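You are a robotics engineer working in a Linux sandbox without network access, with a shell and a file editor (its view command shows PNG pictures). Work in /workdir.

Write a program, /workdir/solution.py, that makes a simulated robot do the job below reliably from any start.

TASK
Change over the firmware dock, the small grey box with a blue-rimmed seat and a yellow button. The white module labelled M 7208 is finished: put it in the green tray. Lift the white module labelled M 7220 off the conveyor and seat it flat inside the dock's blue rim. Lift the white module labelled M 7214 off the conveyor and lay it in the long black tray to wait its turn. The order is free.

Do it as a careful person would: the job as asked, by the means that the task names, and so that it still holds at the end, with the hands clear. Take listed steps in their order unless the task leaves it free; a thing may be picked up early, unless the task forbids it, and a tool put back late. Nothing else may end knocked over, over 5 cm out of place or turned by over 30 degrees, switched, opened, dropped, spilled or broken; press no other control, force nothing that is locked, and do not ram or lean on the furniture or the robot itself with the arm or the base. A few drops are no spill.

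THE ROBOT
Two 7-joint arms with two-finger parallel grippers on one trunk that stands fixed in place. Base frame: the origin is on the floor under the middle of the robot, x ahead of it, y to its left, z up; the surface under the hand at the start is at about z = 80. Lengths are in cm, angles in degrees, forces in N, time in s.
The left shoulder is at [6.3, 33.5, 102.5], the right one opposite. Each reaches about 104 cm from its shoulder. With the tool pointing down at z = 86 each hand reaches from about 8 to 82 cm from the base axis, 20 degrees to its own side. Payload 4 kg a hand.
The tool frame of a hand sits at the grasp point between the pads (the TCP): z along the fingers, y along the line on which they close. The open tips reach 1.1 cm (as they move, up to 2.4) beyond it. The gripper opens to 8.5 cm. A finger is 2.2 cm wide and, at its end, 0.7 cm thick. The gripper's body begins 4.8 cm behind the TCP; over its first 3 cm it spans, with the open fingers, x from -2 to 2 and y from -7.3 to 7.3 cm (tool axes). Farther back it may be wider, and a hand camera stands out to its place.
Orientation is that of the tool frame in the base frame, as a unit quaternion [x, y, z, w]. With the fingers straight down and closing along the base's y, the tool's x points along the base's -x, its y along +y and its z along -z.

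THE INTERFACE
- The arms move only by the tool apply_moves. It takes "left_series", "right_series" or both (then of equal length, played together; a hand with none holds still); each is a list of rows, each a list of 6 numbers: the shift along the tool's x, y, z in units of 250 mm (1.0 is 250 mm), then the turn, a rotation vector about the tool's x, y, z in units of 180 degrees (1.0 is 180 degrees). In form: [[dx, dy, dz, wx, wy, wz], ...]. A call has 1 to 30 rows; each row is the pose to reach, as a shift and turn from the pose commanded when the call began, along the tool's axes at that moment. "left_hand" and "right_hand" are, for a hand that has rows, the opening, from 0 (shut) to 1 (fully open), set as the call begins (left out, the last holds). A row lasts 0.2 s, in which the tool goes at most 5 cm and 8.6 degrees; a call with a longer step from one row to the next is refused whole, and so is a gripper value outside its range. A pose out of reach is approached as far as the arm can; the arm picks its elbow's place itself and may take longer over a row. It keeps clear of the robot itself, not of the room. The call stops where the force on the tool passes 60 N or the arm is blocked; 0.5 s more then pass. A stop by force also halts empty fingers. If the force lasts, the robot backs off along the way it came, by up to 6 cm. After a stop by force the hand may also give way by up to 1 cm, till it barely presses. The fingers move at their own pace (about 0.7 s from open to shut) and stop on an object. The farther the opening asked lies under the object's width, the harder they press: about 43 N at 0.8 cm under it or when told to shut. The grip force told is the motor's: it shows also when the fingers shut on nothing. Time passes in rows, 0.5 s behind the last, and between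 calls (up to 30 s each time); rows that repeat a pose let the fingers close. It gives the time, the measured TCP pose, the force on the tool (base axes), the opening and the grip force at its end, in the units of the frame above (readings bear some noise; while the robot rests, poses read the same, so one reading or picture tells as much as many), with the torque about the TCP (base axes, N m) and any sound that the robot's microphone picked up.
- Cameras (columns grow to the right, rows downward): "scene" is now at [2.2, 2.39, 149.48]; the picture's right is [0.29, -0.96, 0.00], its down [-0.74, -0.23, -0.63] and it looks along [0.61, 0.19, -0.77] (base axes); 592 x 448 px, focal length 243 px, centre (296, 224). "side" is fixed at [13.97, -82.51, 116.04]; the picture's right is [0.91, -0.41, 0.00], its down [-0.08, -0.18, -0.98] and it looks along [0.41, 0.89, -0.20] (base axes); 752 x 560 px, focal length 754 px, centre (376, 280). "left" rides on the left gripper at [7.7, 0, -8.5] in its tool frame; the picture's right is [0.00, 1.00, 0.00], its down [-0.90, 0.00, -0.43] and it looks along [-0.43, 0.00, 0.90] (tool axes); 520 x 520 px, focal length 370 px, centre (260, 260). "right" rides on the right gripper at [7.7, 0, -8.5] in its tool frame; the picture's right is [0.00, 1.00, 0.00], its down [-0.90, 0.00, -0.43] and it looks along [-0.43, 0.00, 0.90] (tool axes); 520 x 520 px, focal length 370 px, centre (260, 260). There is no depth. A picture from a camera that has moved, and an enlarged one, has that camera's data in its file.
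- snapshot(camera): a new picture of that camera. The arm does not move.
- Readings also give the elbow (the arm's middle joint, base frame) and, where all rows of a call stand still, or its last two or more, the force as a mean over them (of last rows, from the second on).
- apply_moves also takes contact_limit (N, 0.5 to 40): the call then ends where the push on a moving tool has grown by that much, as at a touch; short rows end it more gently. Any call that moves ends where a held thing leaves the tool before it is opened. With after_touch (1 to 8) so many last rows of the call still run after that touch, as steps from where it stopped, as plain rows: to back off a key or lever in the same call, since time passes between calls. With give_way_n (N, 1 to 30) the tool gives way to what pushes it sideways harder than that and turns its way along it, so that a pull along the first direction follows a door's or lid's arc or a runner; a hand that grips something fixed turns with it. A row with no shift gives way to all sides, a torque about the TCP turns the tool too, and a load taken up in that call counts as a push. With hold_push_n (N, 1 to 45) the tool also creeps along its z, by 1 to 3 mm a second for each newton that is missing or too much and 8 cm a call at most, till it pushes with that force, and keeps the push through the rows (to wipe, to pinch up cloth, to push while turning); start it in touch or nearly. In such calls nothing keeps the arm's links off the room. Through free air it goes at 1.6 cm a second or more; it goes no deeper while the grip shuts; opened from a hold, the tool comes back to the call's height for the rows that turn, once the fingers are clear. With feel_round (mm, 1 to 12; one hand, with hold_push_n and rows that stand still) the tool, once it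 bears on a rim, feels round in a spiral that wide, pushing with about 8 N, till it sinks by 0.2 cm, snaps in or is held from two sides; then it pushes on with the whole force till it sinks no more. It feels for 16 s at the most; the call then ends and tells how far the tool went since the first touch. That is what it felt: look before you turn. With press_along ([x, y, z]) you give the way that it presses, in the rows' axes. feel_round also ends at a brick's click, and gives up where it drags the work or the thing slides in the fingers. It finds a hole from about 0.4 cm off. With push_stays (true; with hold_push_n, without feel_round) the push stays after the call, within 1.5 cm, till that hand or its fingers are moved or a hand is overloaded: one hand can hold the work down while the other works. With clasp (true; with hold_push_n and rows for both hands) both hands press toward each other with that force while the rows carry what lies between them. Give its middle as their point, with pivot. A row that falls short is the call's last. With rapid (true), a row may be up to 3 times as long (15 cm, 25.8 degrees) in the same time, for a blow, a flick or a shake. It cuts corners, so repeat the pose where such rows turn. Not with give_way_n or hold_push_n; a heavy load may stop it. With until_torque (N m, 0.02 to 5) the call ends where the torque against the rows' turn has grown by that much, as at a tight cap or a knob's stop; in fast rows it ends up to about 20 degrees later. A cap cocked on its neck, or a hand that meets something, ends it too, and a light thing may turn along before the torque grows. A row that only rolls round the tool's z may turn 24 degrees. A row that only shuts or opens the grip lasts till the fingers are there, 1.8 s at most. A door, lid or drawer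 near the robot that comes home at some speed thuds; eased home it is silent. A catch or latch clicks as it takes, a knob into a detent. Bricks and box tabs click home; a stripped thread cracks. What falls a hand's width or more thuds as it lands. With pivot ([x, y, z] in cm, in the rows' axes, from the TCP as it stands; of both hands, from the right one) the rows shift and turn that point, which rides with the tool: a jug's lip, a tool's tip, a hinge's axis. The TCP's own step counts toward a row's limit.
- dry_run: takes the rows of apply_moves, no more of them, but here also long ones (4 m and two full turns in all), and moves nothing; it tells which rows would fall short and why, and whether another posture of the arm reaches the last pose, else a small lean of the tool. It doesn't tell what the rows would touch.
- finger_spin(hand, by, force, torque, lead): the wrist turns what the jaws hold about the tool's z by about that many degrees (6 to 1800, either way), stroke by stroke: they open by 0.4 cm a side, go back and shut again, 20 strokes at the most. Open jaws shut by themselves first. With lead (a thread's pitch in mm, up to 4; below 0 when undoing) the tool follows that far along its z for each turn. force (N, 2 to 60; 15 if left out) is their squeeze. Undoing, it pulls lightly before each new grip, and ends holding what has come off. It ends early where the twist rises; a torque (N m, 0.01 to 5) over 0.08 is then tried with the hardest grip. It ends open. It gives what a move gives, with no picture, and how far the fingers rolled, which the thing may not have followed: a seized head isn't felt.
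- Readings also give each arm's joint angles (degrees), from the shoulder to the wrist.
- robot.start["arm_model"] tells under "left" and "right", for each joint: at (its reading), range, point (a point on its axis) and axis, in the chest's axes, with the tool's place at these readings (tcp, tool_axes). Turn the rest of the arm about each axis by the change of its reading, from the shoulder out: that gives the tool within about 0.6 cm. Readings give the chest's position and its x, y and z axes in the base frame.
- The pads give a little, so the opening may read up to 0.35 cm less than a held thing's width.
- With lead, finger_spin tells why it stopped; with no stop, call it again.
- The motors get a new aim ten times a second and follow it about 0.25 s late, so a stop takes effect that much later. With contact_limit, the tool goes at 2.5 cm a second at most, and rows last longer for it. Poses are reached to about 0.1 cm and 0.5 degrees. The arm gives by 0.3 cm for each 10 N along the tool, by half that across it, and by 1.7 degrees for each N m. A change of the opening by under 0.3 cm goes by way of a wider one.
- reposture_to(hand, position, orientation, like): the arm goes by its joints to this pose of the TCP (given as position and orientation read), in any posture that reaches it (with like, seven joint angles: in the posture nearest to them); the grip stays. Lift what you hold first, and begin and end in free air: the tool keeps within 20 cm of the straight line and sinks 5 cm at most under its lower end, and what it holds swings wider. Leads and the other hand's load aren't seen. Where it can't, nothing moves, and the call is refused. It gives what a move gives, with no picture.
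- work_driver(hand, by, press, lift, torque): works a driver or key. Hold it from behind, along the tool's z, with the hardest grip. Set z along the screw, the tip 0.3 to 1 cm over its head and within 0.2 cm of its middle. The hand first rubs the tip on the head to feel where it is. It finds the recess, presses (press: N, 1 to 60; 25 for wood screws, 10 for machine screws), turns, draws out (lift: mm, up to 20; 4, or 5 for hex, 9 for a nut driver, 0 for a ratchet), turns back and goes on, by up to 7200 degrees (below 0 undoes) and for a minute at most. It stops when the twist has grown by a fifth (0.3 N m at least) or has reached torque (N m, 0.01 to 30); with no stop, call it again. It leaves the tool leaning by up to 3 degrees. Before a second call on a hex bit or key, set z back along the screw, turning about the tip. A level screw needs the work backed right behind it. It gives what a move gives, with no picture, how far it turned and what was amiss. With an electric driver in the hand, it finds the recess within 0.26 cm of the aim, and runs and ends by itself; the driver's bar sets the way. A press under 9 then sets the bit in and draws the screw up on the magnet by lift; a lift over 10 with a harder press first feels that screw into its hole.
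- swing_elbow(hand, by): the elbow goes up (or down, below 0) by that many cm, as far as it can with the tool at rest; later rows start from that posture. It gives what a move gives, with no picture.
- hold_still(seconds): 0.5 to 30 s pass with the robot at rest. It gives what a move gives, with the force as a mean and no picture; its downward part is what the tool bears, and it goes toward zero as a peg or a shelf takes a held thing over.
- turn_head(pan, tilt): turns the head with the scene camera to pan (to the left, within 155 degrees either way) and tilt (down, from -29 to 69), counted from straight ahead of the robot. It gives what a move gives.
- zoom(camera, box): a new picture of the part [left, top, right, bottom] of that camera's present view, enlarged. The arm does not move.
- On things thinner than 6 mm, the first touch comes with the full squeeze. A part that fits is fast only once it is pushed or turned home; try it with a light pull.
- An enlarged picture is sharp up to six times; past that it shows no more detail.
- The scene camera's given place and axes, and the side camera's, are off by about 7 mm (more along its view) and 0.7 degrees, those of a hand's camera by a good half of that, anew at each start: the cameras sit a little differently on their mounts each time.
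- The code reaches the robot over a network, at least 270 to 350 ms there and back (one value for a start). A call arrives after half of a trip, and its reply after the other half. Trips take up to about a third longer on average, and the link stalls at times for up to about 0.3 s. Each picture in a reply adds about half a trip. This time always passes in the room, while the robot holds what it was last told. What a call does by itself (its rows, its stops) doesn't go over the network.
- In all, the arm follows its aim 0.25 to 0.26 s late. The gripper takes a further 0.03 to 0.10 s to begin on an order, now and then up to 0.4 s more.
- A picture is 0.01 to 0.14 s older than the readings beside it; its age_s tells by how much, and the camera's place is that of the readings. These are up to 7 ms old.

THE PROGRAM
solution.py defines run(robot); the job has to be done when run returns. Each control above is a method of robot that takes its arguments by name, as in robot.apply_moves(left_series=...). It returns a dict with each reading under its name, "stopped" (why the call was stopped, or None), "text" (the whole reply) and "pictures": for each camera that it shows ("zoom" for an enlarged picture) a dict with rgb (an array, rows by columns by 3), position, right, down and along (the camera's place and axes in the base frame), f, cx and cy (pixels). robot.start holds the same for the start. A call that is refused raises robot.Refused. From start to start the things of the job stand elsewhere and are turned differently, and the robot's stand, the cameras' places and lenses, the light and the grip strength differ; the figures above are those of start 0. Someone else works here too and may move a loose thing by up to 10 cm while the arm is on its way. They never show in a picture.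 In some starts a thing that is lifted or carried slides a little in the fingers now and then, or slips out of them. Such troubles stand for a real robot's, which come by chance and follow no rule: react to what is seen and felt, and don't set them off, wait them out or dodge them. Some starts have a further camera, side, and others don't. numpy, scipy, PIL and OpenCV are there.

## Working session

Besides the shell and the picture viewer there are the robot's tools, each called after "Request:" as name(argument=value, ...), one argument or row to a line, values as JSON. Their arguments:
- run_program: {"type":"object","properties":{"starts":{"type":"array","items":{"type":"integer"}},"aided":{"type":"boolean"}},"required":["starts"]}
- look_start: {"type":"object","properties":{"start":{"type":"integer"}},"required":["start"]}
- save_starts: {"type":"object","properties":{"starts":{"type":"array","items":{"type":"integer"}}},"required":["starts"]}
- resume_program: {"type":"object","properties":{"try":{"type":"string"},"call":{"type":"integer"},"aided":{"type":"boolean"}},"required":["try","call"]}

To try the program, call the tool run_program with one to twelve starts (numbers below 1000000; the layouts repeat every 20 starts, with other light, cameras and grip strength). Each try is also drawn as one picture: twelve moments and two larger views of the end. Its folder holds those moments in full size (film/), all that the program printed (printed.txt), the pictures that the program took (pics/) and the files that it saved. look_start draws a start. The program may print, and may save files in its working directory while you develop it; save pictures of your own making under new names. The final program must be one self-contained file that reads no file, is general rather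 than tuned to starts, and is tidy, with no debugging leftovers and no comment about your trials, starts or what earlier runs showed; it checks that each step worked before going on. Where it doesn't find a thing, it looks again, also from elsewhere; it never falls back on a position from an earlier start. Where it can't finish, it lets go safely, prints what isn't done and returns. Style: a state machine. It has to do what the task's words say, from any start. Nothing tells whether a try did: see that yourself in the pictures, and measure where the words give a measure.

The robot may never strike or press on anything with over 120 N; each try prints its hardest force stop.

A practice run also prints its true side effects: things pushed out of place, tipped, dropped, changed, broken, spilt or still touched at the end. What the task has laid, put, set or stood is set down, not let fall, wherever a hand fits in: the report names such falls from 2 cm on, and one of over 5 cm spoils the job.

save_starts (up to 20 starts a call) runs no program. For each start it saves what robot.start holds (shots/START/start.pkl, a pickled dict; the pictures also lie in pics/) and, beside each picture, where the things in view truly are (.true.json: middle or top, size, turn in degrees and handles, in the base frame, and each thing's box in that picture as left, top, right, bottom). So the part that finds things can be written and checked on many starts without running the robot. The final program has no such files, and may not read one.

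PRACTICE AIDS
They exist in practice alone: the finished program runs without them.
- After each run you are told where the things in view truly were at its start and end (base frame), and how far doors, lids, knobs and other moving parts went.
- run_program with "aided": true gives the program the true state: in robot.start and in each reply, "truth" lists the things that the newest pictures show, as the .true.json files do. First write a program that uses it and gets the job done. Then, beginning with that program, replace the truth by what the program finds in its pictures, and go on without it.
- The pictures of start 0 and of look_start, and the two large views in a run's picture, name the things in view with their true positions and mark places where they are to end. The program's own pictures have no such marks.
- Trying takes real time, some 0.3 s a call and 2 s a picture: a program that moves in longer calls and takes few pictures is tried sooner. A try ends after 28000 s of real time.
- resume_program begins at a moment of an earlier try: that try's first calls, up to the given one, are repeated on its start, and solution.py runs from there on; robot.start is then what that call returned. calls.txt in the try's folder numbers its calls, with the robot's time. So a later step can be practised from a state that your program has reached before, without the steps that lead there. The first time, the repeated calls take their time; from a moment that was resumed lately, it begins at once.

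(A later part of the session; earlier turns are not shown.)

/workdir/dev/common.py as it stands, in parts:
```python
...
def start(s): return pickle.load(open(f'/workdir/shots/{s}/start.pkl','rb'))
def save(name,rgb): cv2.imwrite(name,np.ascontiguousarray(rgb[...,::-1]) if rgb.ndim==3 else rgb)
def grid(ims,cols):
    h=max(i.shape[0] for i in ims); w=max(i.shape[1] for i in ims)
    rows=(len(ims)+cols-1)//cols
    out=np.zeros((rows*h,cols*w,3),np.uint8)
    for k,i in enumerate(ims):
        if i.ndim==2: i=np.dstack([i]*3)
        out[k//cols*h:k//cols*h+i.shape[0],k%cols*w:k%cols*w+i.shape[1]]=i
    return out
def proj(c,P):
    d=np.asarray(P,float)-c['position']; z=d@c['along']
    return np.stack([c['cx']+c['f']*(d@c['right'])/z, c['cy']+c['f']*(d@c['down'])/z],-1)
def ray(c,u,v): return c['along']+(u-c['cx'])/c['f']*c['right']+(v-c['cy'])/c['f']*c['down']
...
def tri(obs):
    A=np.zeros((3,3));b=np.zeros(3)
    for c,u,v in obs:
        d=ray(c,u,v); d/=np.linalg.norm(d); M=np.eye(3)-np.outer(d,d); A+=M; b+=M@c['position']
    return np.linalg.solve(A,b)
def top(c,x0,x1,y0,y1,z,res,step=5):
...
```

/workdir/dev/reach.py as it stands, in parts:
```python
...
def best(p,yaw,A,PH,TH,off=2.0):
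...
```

View /workdir/view/a.png

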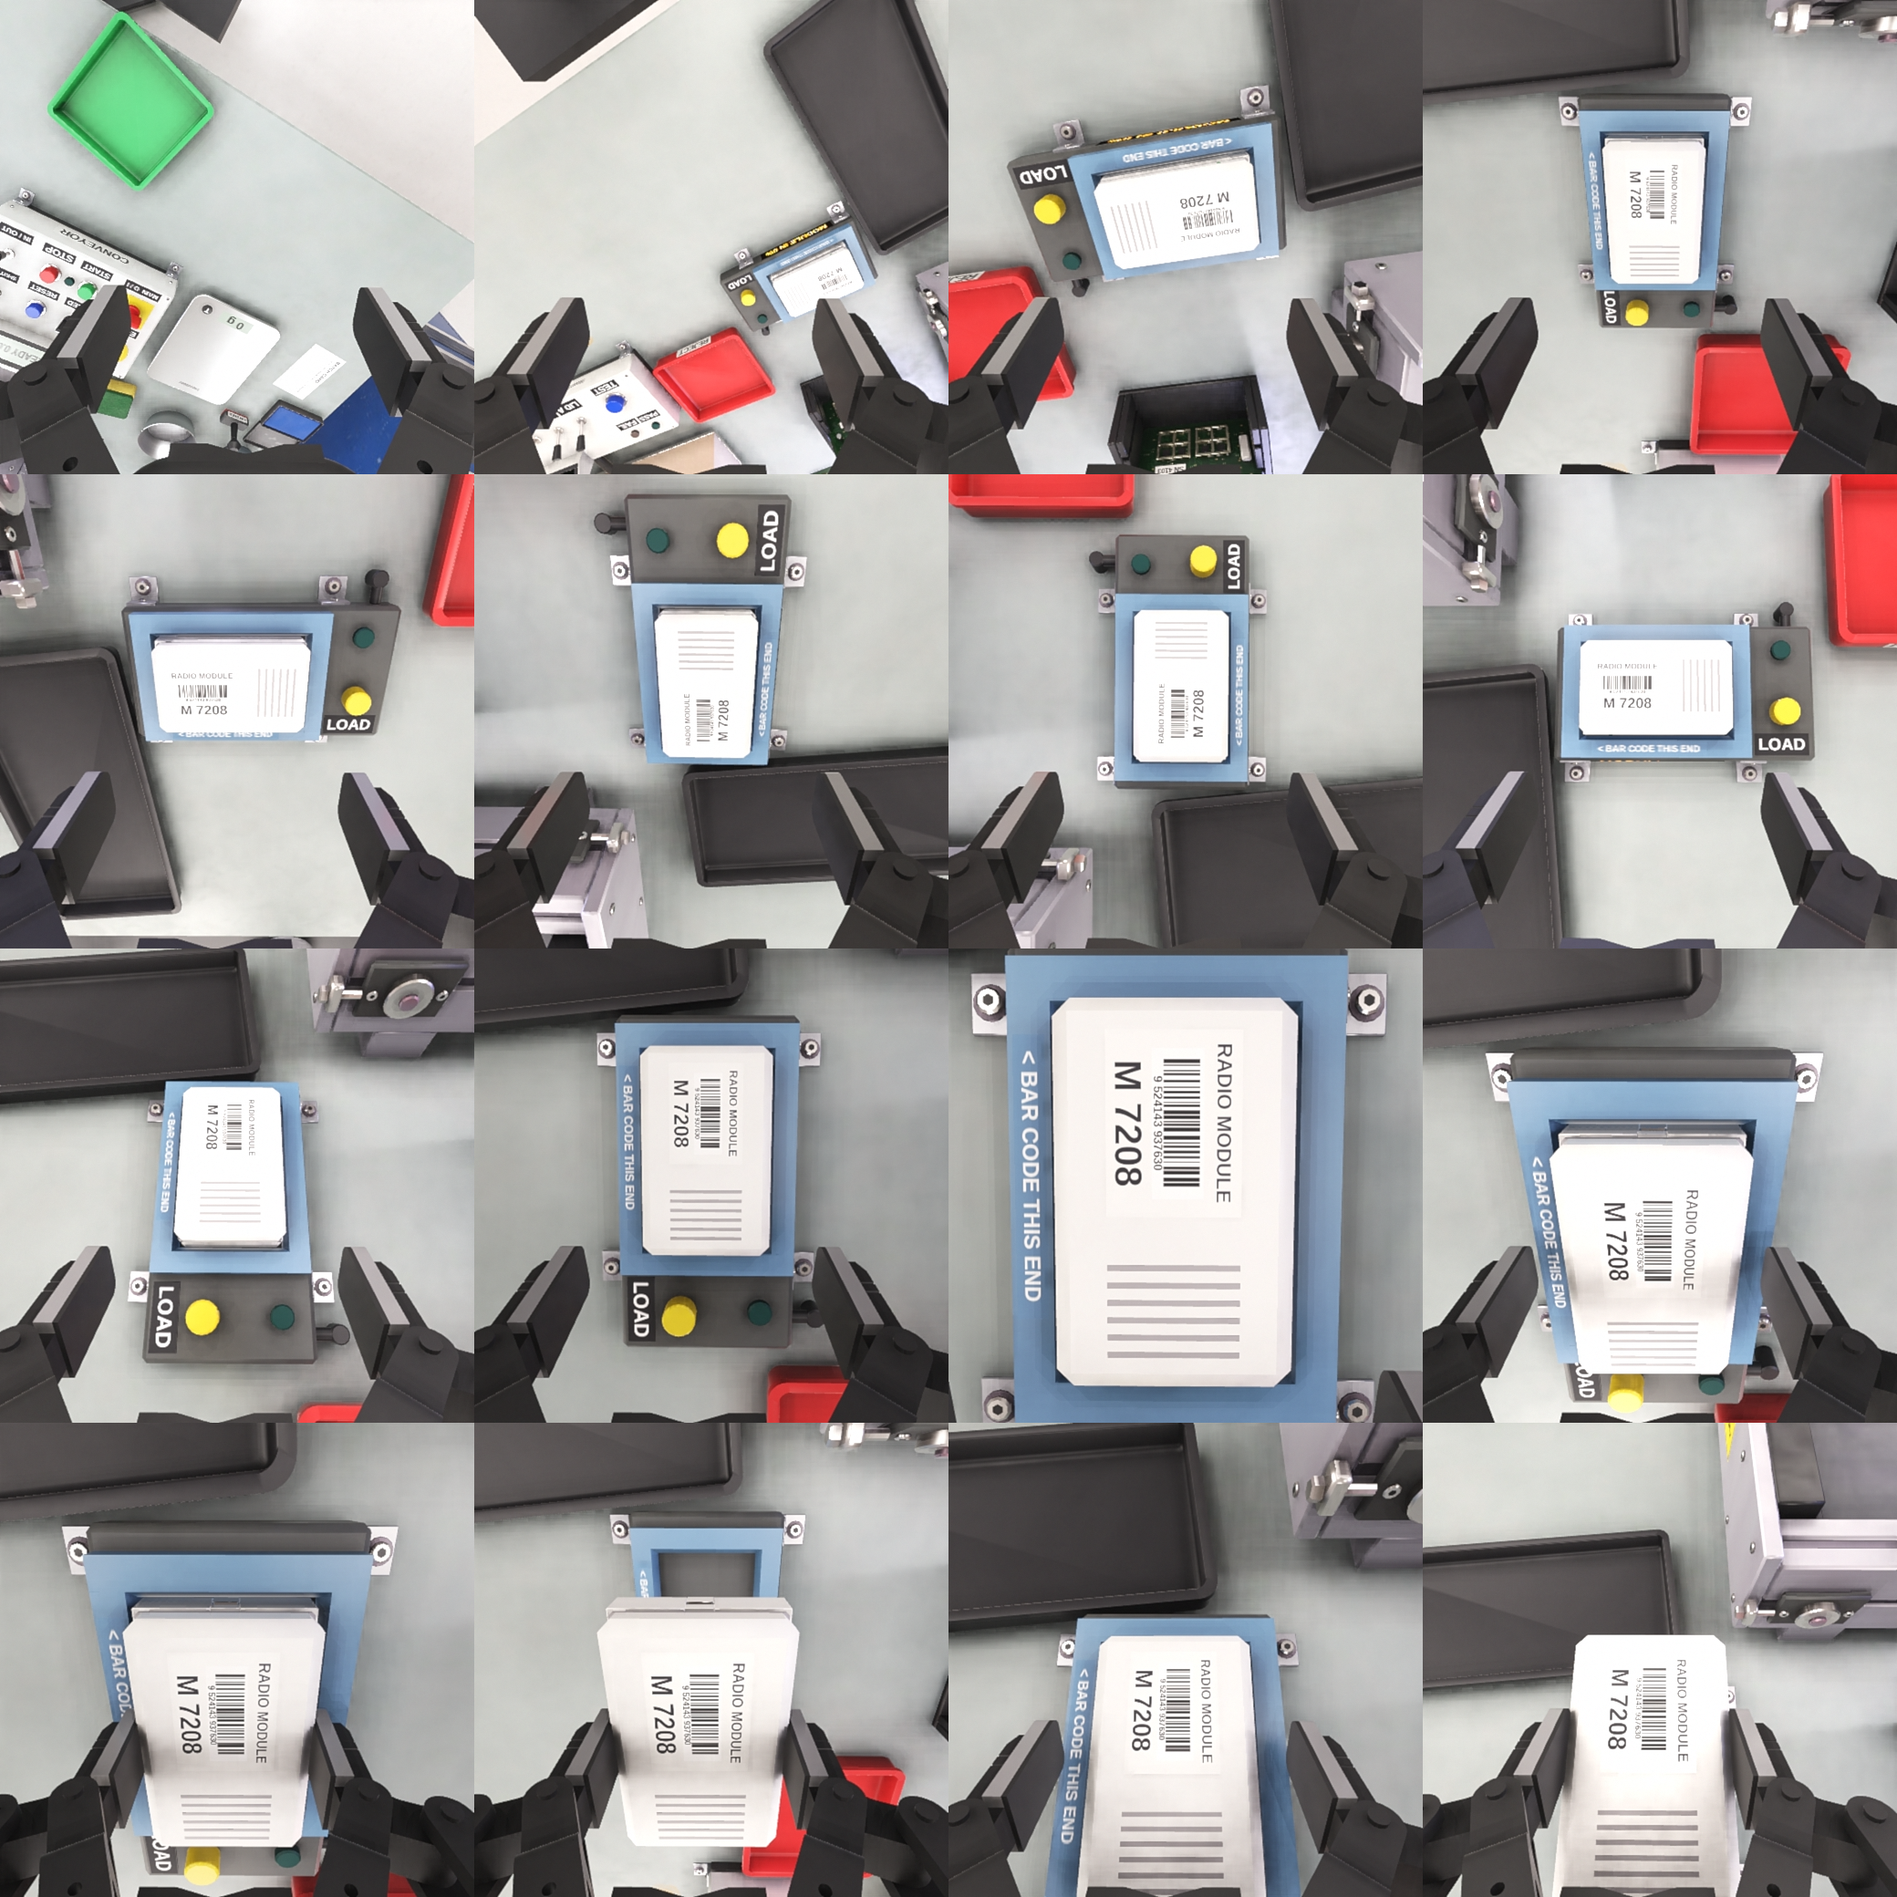

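View /workdir/view/b.png

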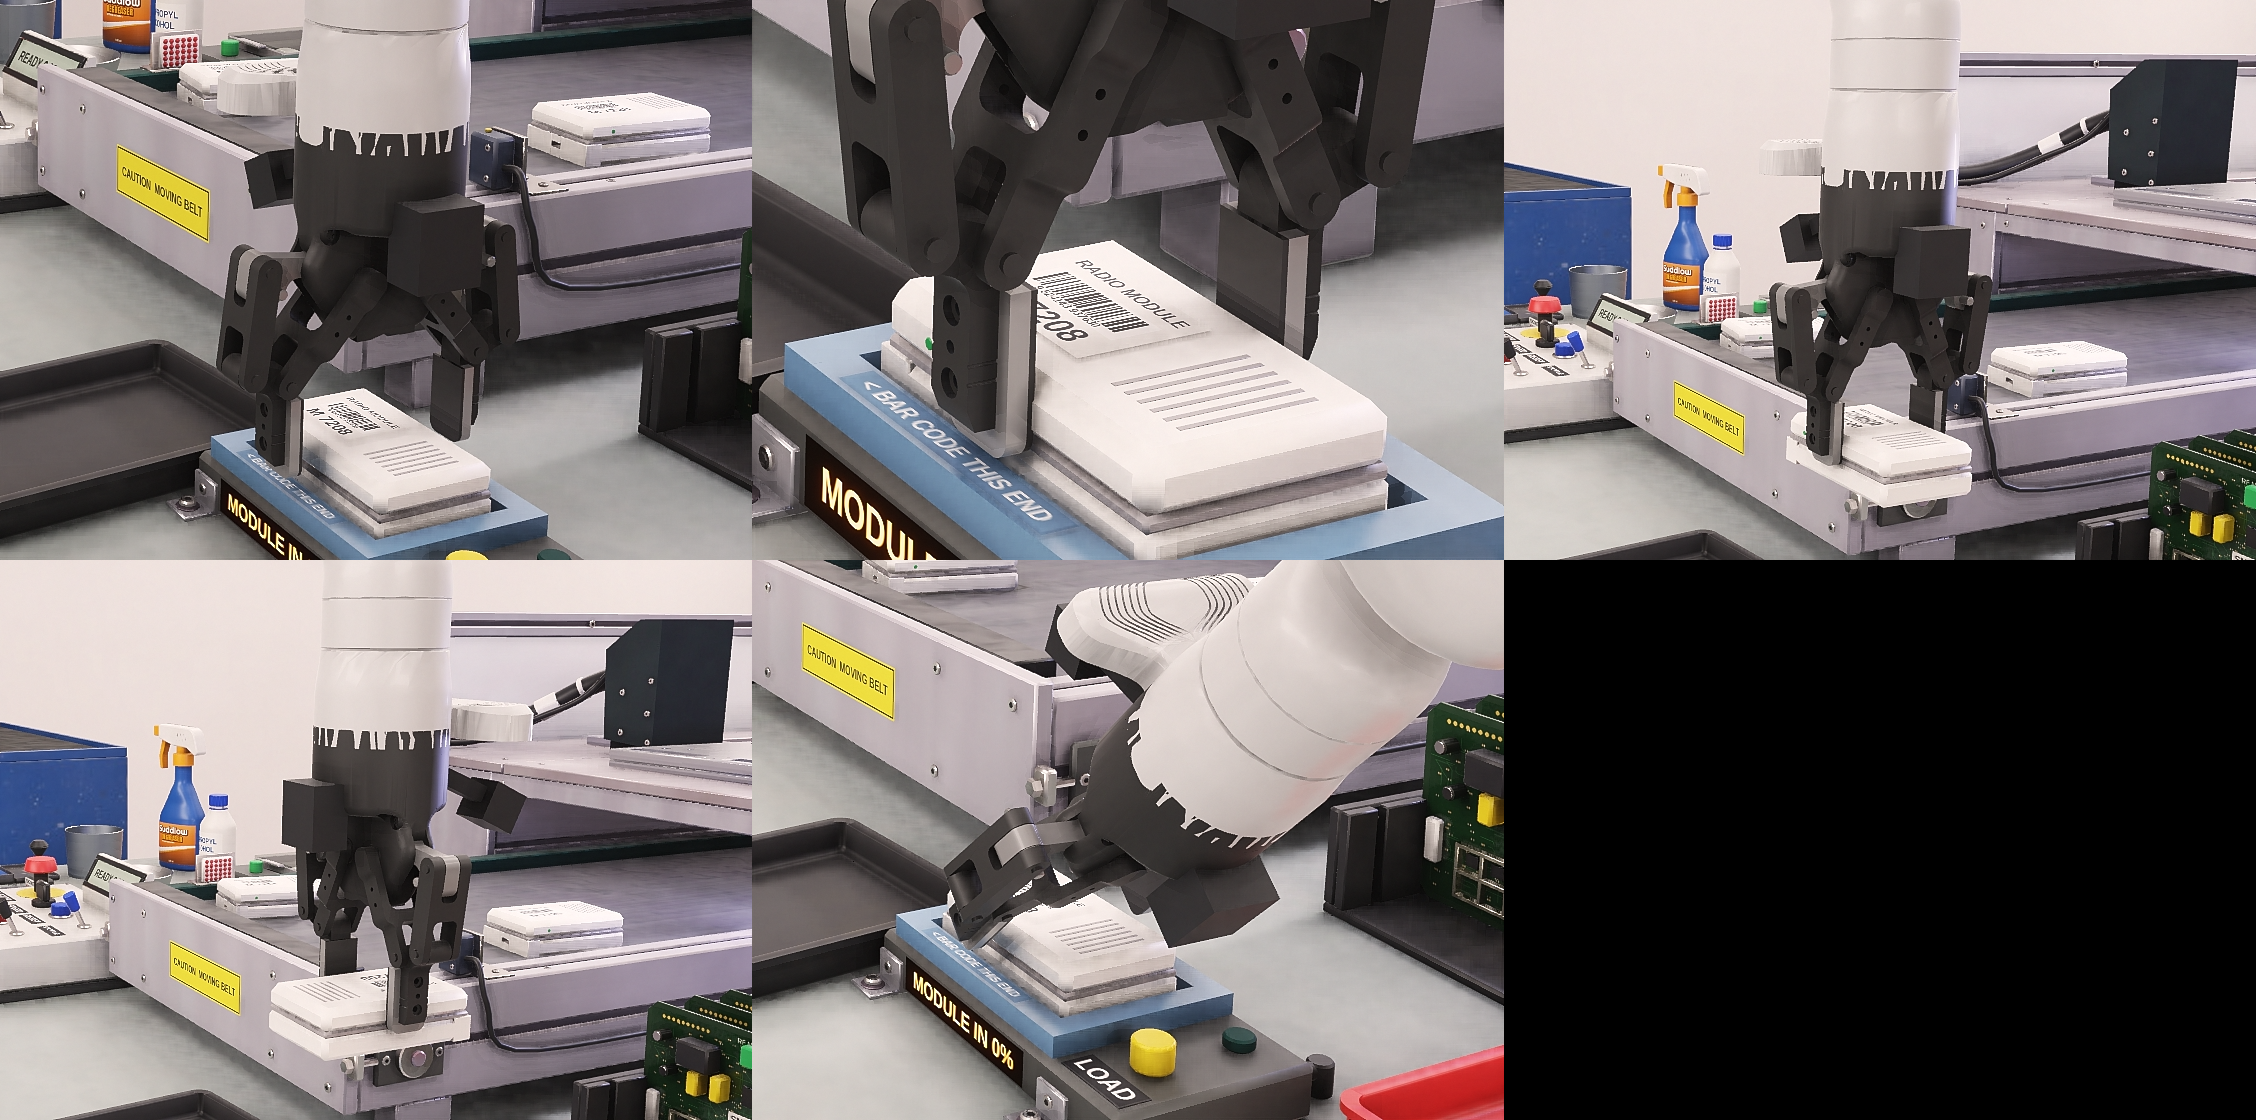

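```bash
cd /workdir; cat >> dev/common.py <<'E'
from scipy.spatial.transform import Rotation as Rot
def toolpose(c,h): return np.array(c['read'][h+'_position']), Rot.from_quat(c['read'][h+'_orientation']).as_matrix()
def intool(c,h):
    p,R=toolpose(c,h); d=dict(c); d['position']=R.T@(c['position']-p)
    for k in('right','down','along'): d[k]=R.T@c[k]
    return d
E
python3 -c "
import sys; sys.path.insert(0,'dev')
from common import *
np.set_printoptions(precision=3,suppress=True)
o=pickle.load(open('runs/003_start0/out.pkl','rb'))
a,b,c,d=[intool(o[i],'right') for i in (12,17,19,16)]
print(tri([(a,427,291),(b,283,845-560)]),tri([(a,483,281),(b,311,853-560)]))
print(tri([(a,427,291),(c,1170-752,945-560)]),tri([(a,483,281),(c,1226-752,941-560)]))
print('top',tri([(a,427,208),(b,283,780-560)]),tri([(a,484,198),(b,312,785-560)]))
def onplane(c,u,v,ax,val):
    r=ray(c,u,v); return c['position']+r*(val-c['position'][ax])/r[ax]
print('cam',[onplane(b,u,v-560,1,0) for u,v in [(527,795),(513,832),(466,816),(487,780),(533,708),(533,738),(451,720),(335,720-0),(312,700),(324,600),(452,600)]])
print('finger',[onplane(a,u,v,0,0) for u,v in [(216,370),(225,250),(520,340),(515,222),(255,450),(478,425)]])
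for i in range(2,10):
    t=intool(o[i],'right'); print(t['position'],t['along'],t['right'])
c=o[10]
im=top(c,50,60,-32,-19,85.5,0.0125,1); save('view/a.png',im)
c=o[23]
o7=pickle.load(open('runs/003_start7/out.pkl','rb'))
save('view/b.png',grid([o7[i]['rgb'] for i in (1,3,6,10,15,20,23,24)],4))
"

```

```text
[-5.319 -1.06  -8.123] [-5.318  1.795 -8.153]
[-5.352 -1.288 -8.261] [-5.731  1.213 -8.439]
top [ -5.31   -1.267 -11.701] [ -5.283   1.623 -11.77 ]
cam [array([10.732,  0.   , -9.967]), array([ 9.853,  0.   , -7.803]), array([ 6.286, -0.   , -8.994]), array([  7.667,   0.   , -11.023]), array([ 10.743,   0.   , -15.092]), array([ 10.896,   0.   , -13.336]), array([  4.833,   0.   , -14.586]), array([ -2.957,   0.   , -14.839]), array([ -4.456,   0.   , -15.95 ]), array([ -3.898,   0.   , -21.157]), array([  4.46 ,   0.   , -21.209])]
finger [array([ 0.   , -7.917, -4.019]), array([ 0.   , -7.602, -9.352]), array([ 0.   ,  8.516, -2.773]), array([ 0.   ,  7.797, -8.653]), array([ 0.   , -5.865,  0.052]), array([0.  , 6.32, 1.11])]
[ 7.653  0.046 -8.507] [-0.431  0.001  0.902] [ 0.001  1.    -0.   ]
[ 7.72   0.116 -8.52 ] [-0.431  0.     0.903] [-0.001  1.    -0.001]
[ 7.699 -0.029 -8.536] [-0.428  0.002  0.904] [ 0.003  1.    -0.001]
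[ 7.644 -0.061 -8.488] [-0.431 -0.     0.902] [0.003 1.    0.002]
[ 7.64  -0.036 -8.477] [-0.432 -0.002  0.902] [0.001 1.    0.002]
[ 7.727 -0.041 -8.436] [-0.429  0.001  0.903] [-0.001  1.    -0.002]
[ 7.741  0.041 -8.44 ] [-0.433  0.003  0.901] [ 0.001  1.    -0.003]
[ 7.753  0.014 -8.478] [-0.432  0.003  0.902] [ 0.001  1.    -0.003]
```

View /workdir/view/a.png

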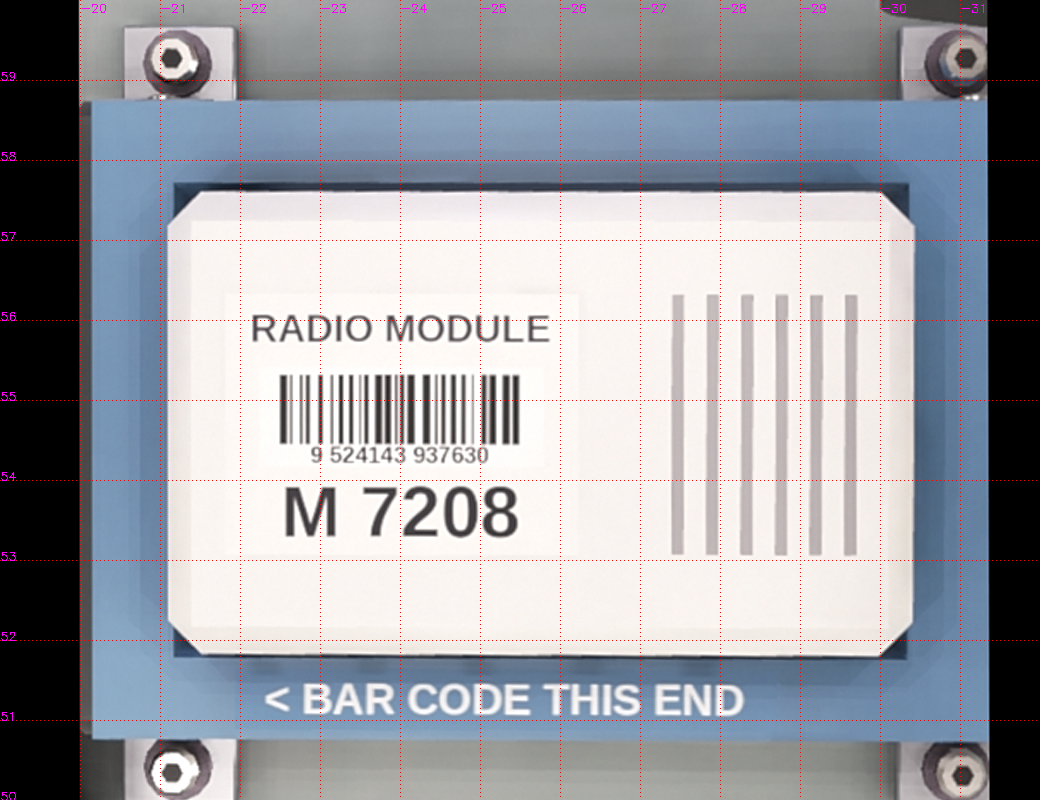

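View /workdir/view/b.png

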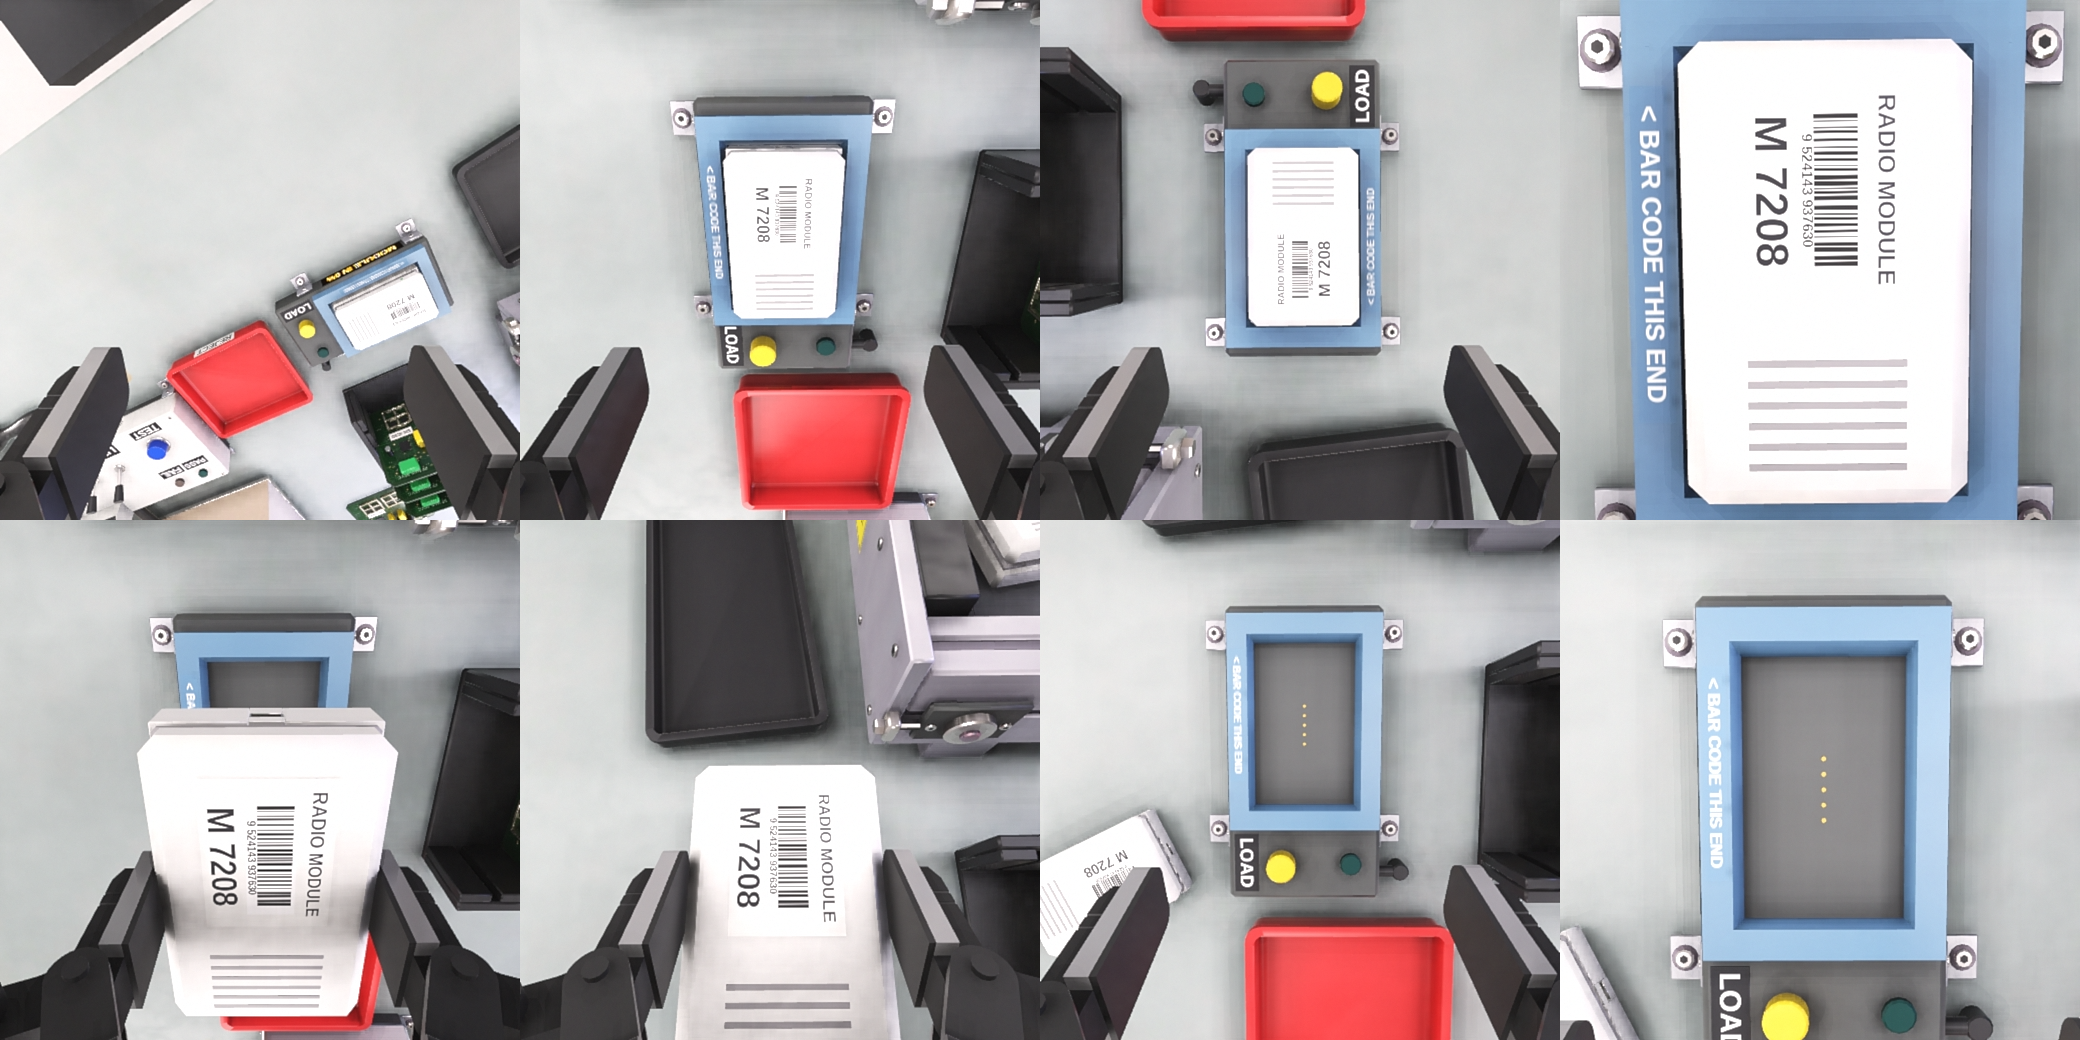

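```bash
cd /workdir; cat >> dev/common.py <<'E'
def axes(c): return np.stack([c['right'],c['down'],c['along']],1)
def corrected(c,x):
    A=axes(c); d=dict(c); d['position']=c['position']+A@x[:3]; A=A@Rot.from_rotvec(x[3:6]).as_matrix()
    d['right'],d['down'],d['along']=A.T; return d
def rect(c,org,ex,ey,us,vs,img=None):
    U,V=np.meshgrid(us,vs); P=org+U[...,None]*ex+V[...,None]*ey
    uv=(proj(c,P)-.5).astype(np.float32)
    return cv2.remap(c['rgb'] if img is None else img,uv[...,0],uv[...,1],cv2.INTER_CUBIC)
E
cat > dev/ba.py <<'E'
import sys; sys.path.insert(0,'dev')
from common import *
from scipy.optimize import least_squares
np.set_printoptions(precision=3,suppress=True,linewidth=150)
o0=pickle.load(open('runs/003_start0/out.pkl','rb'))
ex=np.array([0,-1.,0]); ey=np.array([1.,0,0]); res=.025
us=np.arange(-4,4,res); vs=np.arange(2.1,-2.1,-res)
org=np.array([54.71,-25.76,85.5])
g=lambda im: cv2.cvtColor(im,cv2.COLOR_RGB2GRAY).astype(np.float32)
T=g(rect(o0[10],org,ex,ey,us,vs))
def bp(a): return cv2.GaussianBlur(a,(0,0),2)-cv2.GaussianBlur(a,(0,0),20)
sift=cv2.SIFT_create()
out={}
for s in (0,7):
    o=pickle.load(open(f'runs/003_start{s}/out.pkl','rb'))
    obs=[]
    for i in list(range(2,12)):
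        c=o[i]; U=np.arange(-6,6,res); V=np.arange(4.1,-4.1,-res)
        I=g(rect(c,org,ex,ey,U,V)); best=None
        for sc in np.arange(.94,1.16,.02):
            t=cv2.resize(T,None,fx=sc,fy=sc); m=cv2.matchTemplate(I,t,cv2.TM_CCOEFF_NORMED); _,v,_,l=cv2.minMaxLoc(m)
            if best is None or v>best[0]: best=(v,sc,l)
        v,sc,l=best; H=np.array([[sc,0,l[0]],[0,sc,l[1]],[0,0,1]],np.float32)
        cc,H=cv2.findTransformECC(bp(T),bp(I),H,cv2.MOTION_HOMOGRAPHY,(3,200,1e-7),None,1)
        pts=np.array([[30,30],[290,30],[290,140],[30,140],[150,80]],float)
        q=cv2.perspectiveTransform(pts[None],H.astype(float))[0]
        W=org+(U[0]+q[:,:1]*res)*ex+(V[0]-q[:,1:]*res)*ey
        obs.append((c,proj(c,W),np.c_[us[0]+pts[:,0]*res,vs[0]-pts[:,1]*res]))
    def f(x):
        r=[]
        R=Rot.from_euler('z',x[10]).as_matrix()
        for c,uv,m in obs:
            P=x[7:10]+x[6]*(m[:,:1]*(R@ex)+m[:,1:]*(R@ey))
            r.append((proj(corrected(c,x),P)-uv).ravel()*370/c['f'])
        return np.concatenate(r)
    x=least_squares(f,np.r_[np.zeros(6),1.07,55,-25.5,85.5,0]).x
    print(s,x[:3],np.degrees(x[3:6]),x[6:10],np.degrees(x[10]),'rms',np.sqrt(np.mean(f(x)**2)),np.abs(f(x)).reshape(10,-1).max(1))
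    out[s]=x
pickle.dump(out,open('dev/ba.pkl','wb'))
o7=pickle.load(open('runs/003_start7/out.pkl','rb'))
save('view/a.png',np.vstack([top(corrected(o0[10],out[0]),51,59,-31.5,-19.5,85.5,0.0125,1),top(corrected(o7[10],out[7]),51,59,-31.5,-19.5,85.5,0.0125,1)]))
save('view/b.png',top(corrected(o7[24],out[7]),48,62,-38,-16,83.5,0.02,1))
E
python3 dev/ba.py
```

```text
0 [ 0.519 -0.155 -0.737] [ 0.213 -0.463 -0.333] [  1.041  55.082 -25.487  85.578] 0.2122312368277573 rms 0.2359453292745072 [0.272 0.292 0.415 0.425 0.213 0.323 0.732 0.355 0.397 0.67 ]
7 [-0.191 -0.481  0.643] [ 0.084 -0.01   0.655] [  1.045  54.974 -25.459  85.592] -0.19101899467263248 rms 0.25614907044643326 [0.441 0.534 0.366 0.459 0.671 0.479 0.505 0.204 0.413 0.54 ]
```

View /workdir/view/a.png

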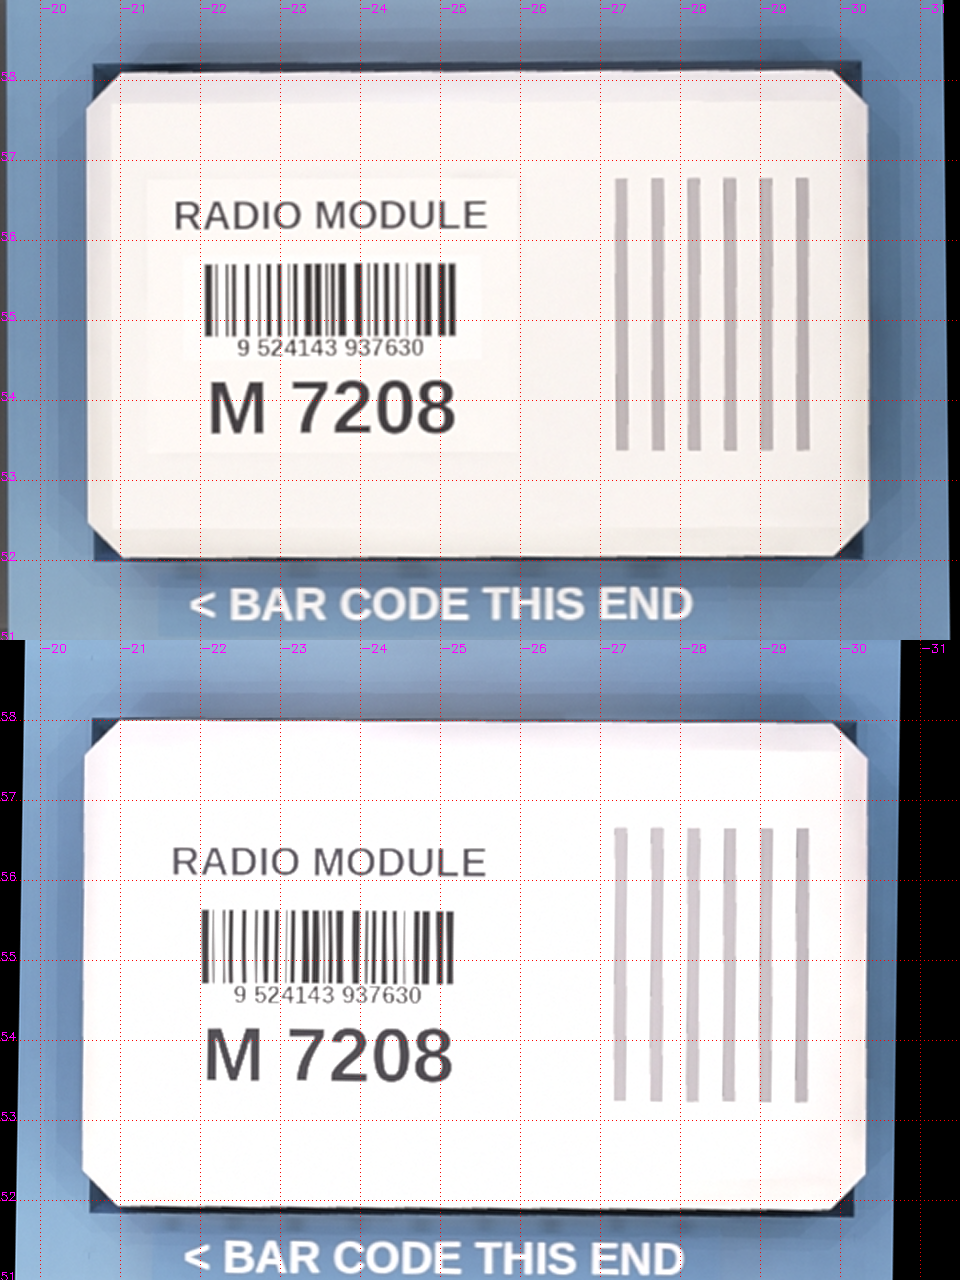

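View /workdir/view/b.png

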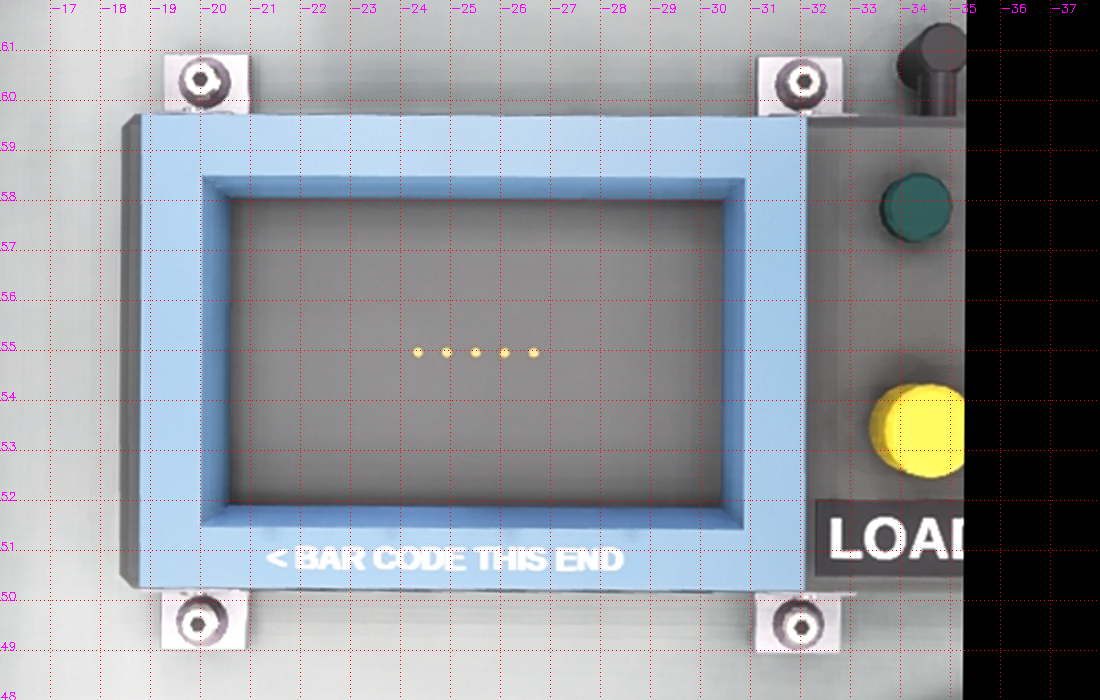

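```bash
cd /workdir; cat > dev/fing.py <<'E'
import sys; sys.path.insert(0,'dev')
from common import *
np.set_printoptions(precision=3,suppress=True,linewidth=150)
X=pickle.load(open('dev/ba.pkl','rb'))
def nominal(c):
    a=np.radians(25.6); d=dict(c); d.update(position=np.array([7.67,0,-8.49]),right=np.array([0,1.,0]),down=np.array([-np.cos(a),0,-np.sin(a)]),along=np.array([-np.sin(a),0,np.cos(a)])); return d
for s in range(0,20,4):
    d=start(s)
    for h in('left','right'):
        c=dict(d['pictures'][h]); c['read']=d; t=intool(c,h); print(t['position'],t['along'],end='')
    print()
ims=[]
for s,i in ((0,4),(7,23)):
    o=pickle.load(open(f'runs/003_start{s}/out.pkl','rb'))
    c=corrected(nominal(o[i]),X[s]); print(o[i]['read']['right_grip_width'])
    for sg in(-1,1):
        im=rect(c,np.array([0,sg*4.255,0]),np.array([1.,0,0]),np.array([0,0,1.]),np.arange(-2,3.5,.0125),np.arange(2,-4,-.0125))
        im=(255*(im/255.)**.6).astype(np.uint8)
        im[::80,::4]=(255,0,0); im[::4,::80]=(255,0,0); ims.append(im)
    for sg in(-1,1):
        im=rect(c,np.array([1.1,0,0]),np.array([0,sg*1.,0]),np.array([0,0,1.]),np.arange(2,7.5,.0125),np.arange(2,-4,-.0125))
        im=(255*(im/255.)**.6).astype(np.uint8)
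        im[::80,::4]=(255,0,0); im[::4,::80]=(255,0,0); ims.append(im)
save('view/a.png',grid(ims,4))
E
python3 dev/fing.py
```

```text
[ 7.67  0.05 -8.48] [-0.432  0.     0.902][ 7.65  0.03 -8.49] [-0.432  0.     0.902]
[ 7.743  0.023 -8.456] [-0.43   0.001  0.903][ 7.71  0.05 -8.5 ] [-0.43  -0.     0.903]
[ 7.56 -0.07 -8.47] [-0.431 -0.001  0.902][ 7.7  -0.05 -8.54] [-0.431 -0.     0.902]
[ 7.75  0.01 -8.46] [-0.431 -0.001  0.902][ 7.74  0.05 -8.51] [-0.431 -0.001  0.902]
[ 7.79  0.01 -8.45] [-0.43  -0.001  0.903][ 7.733  0.057 -8.565] [-0.429 -0.003  0.903]
8.51
8.5
```

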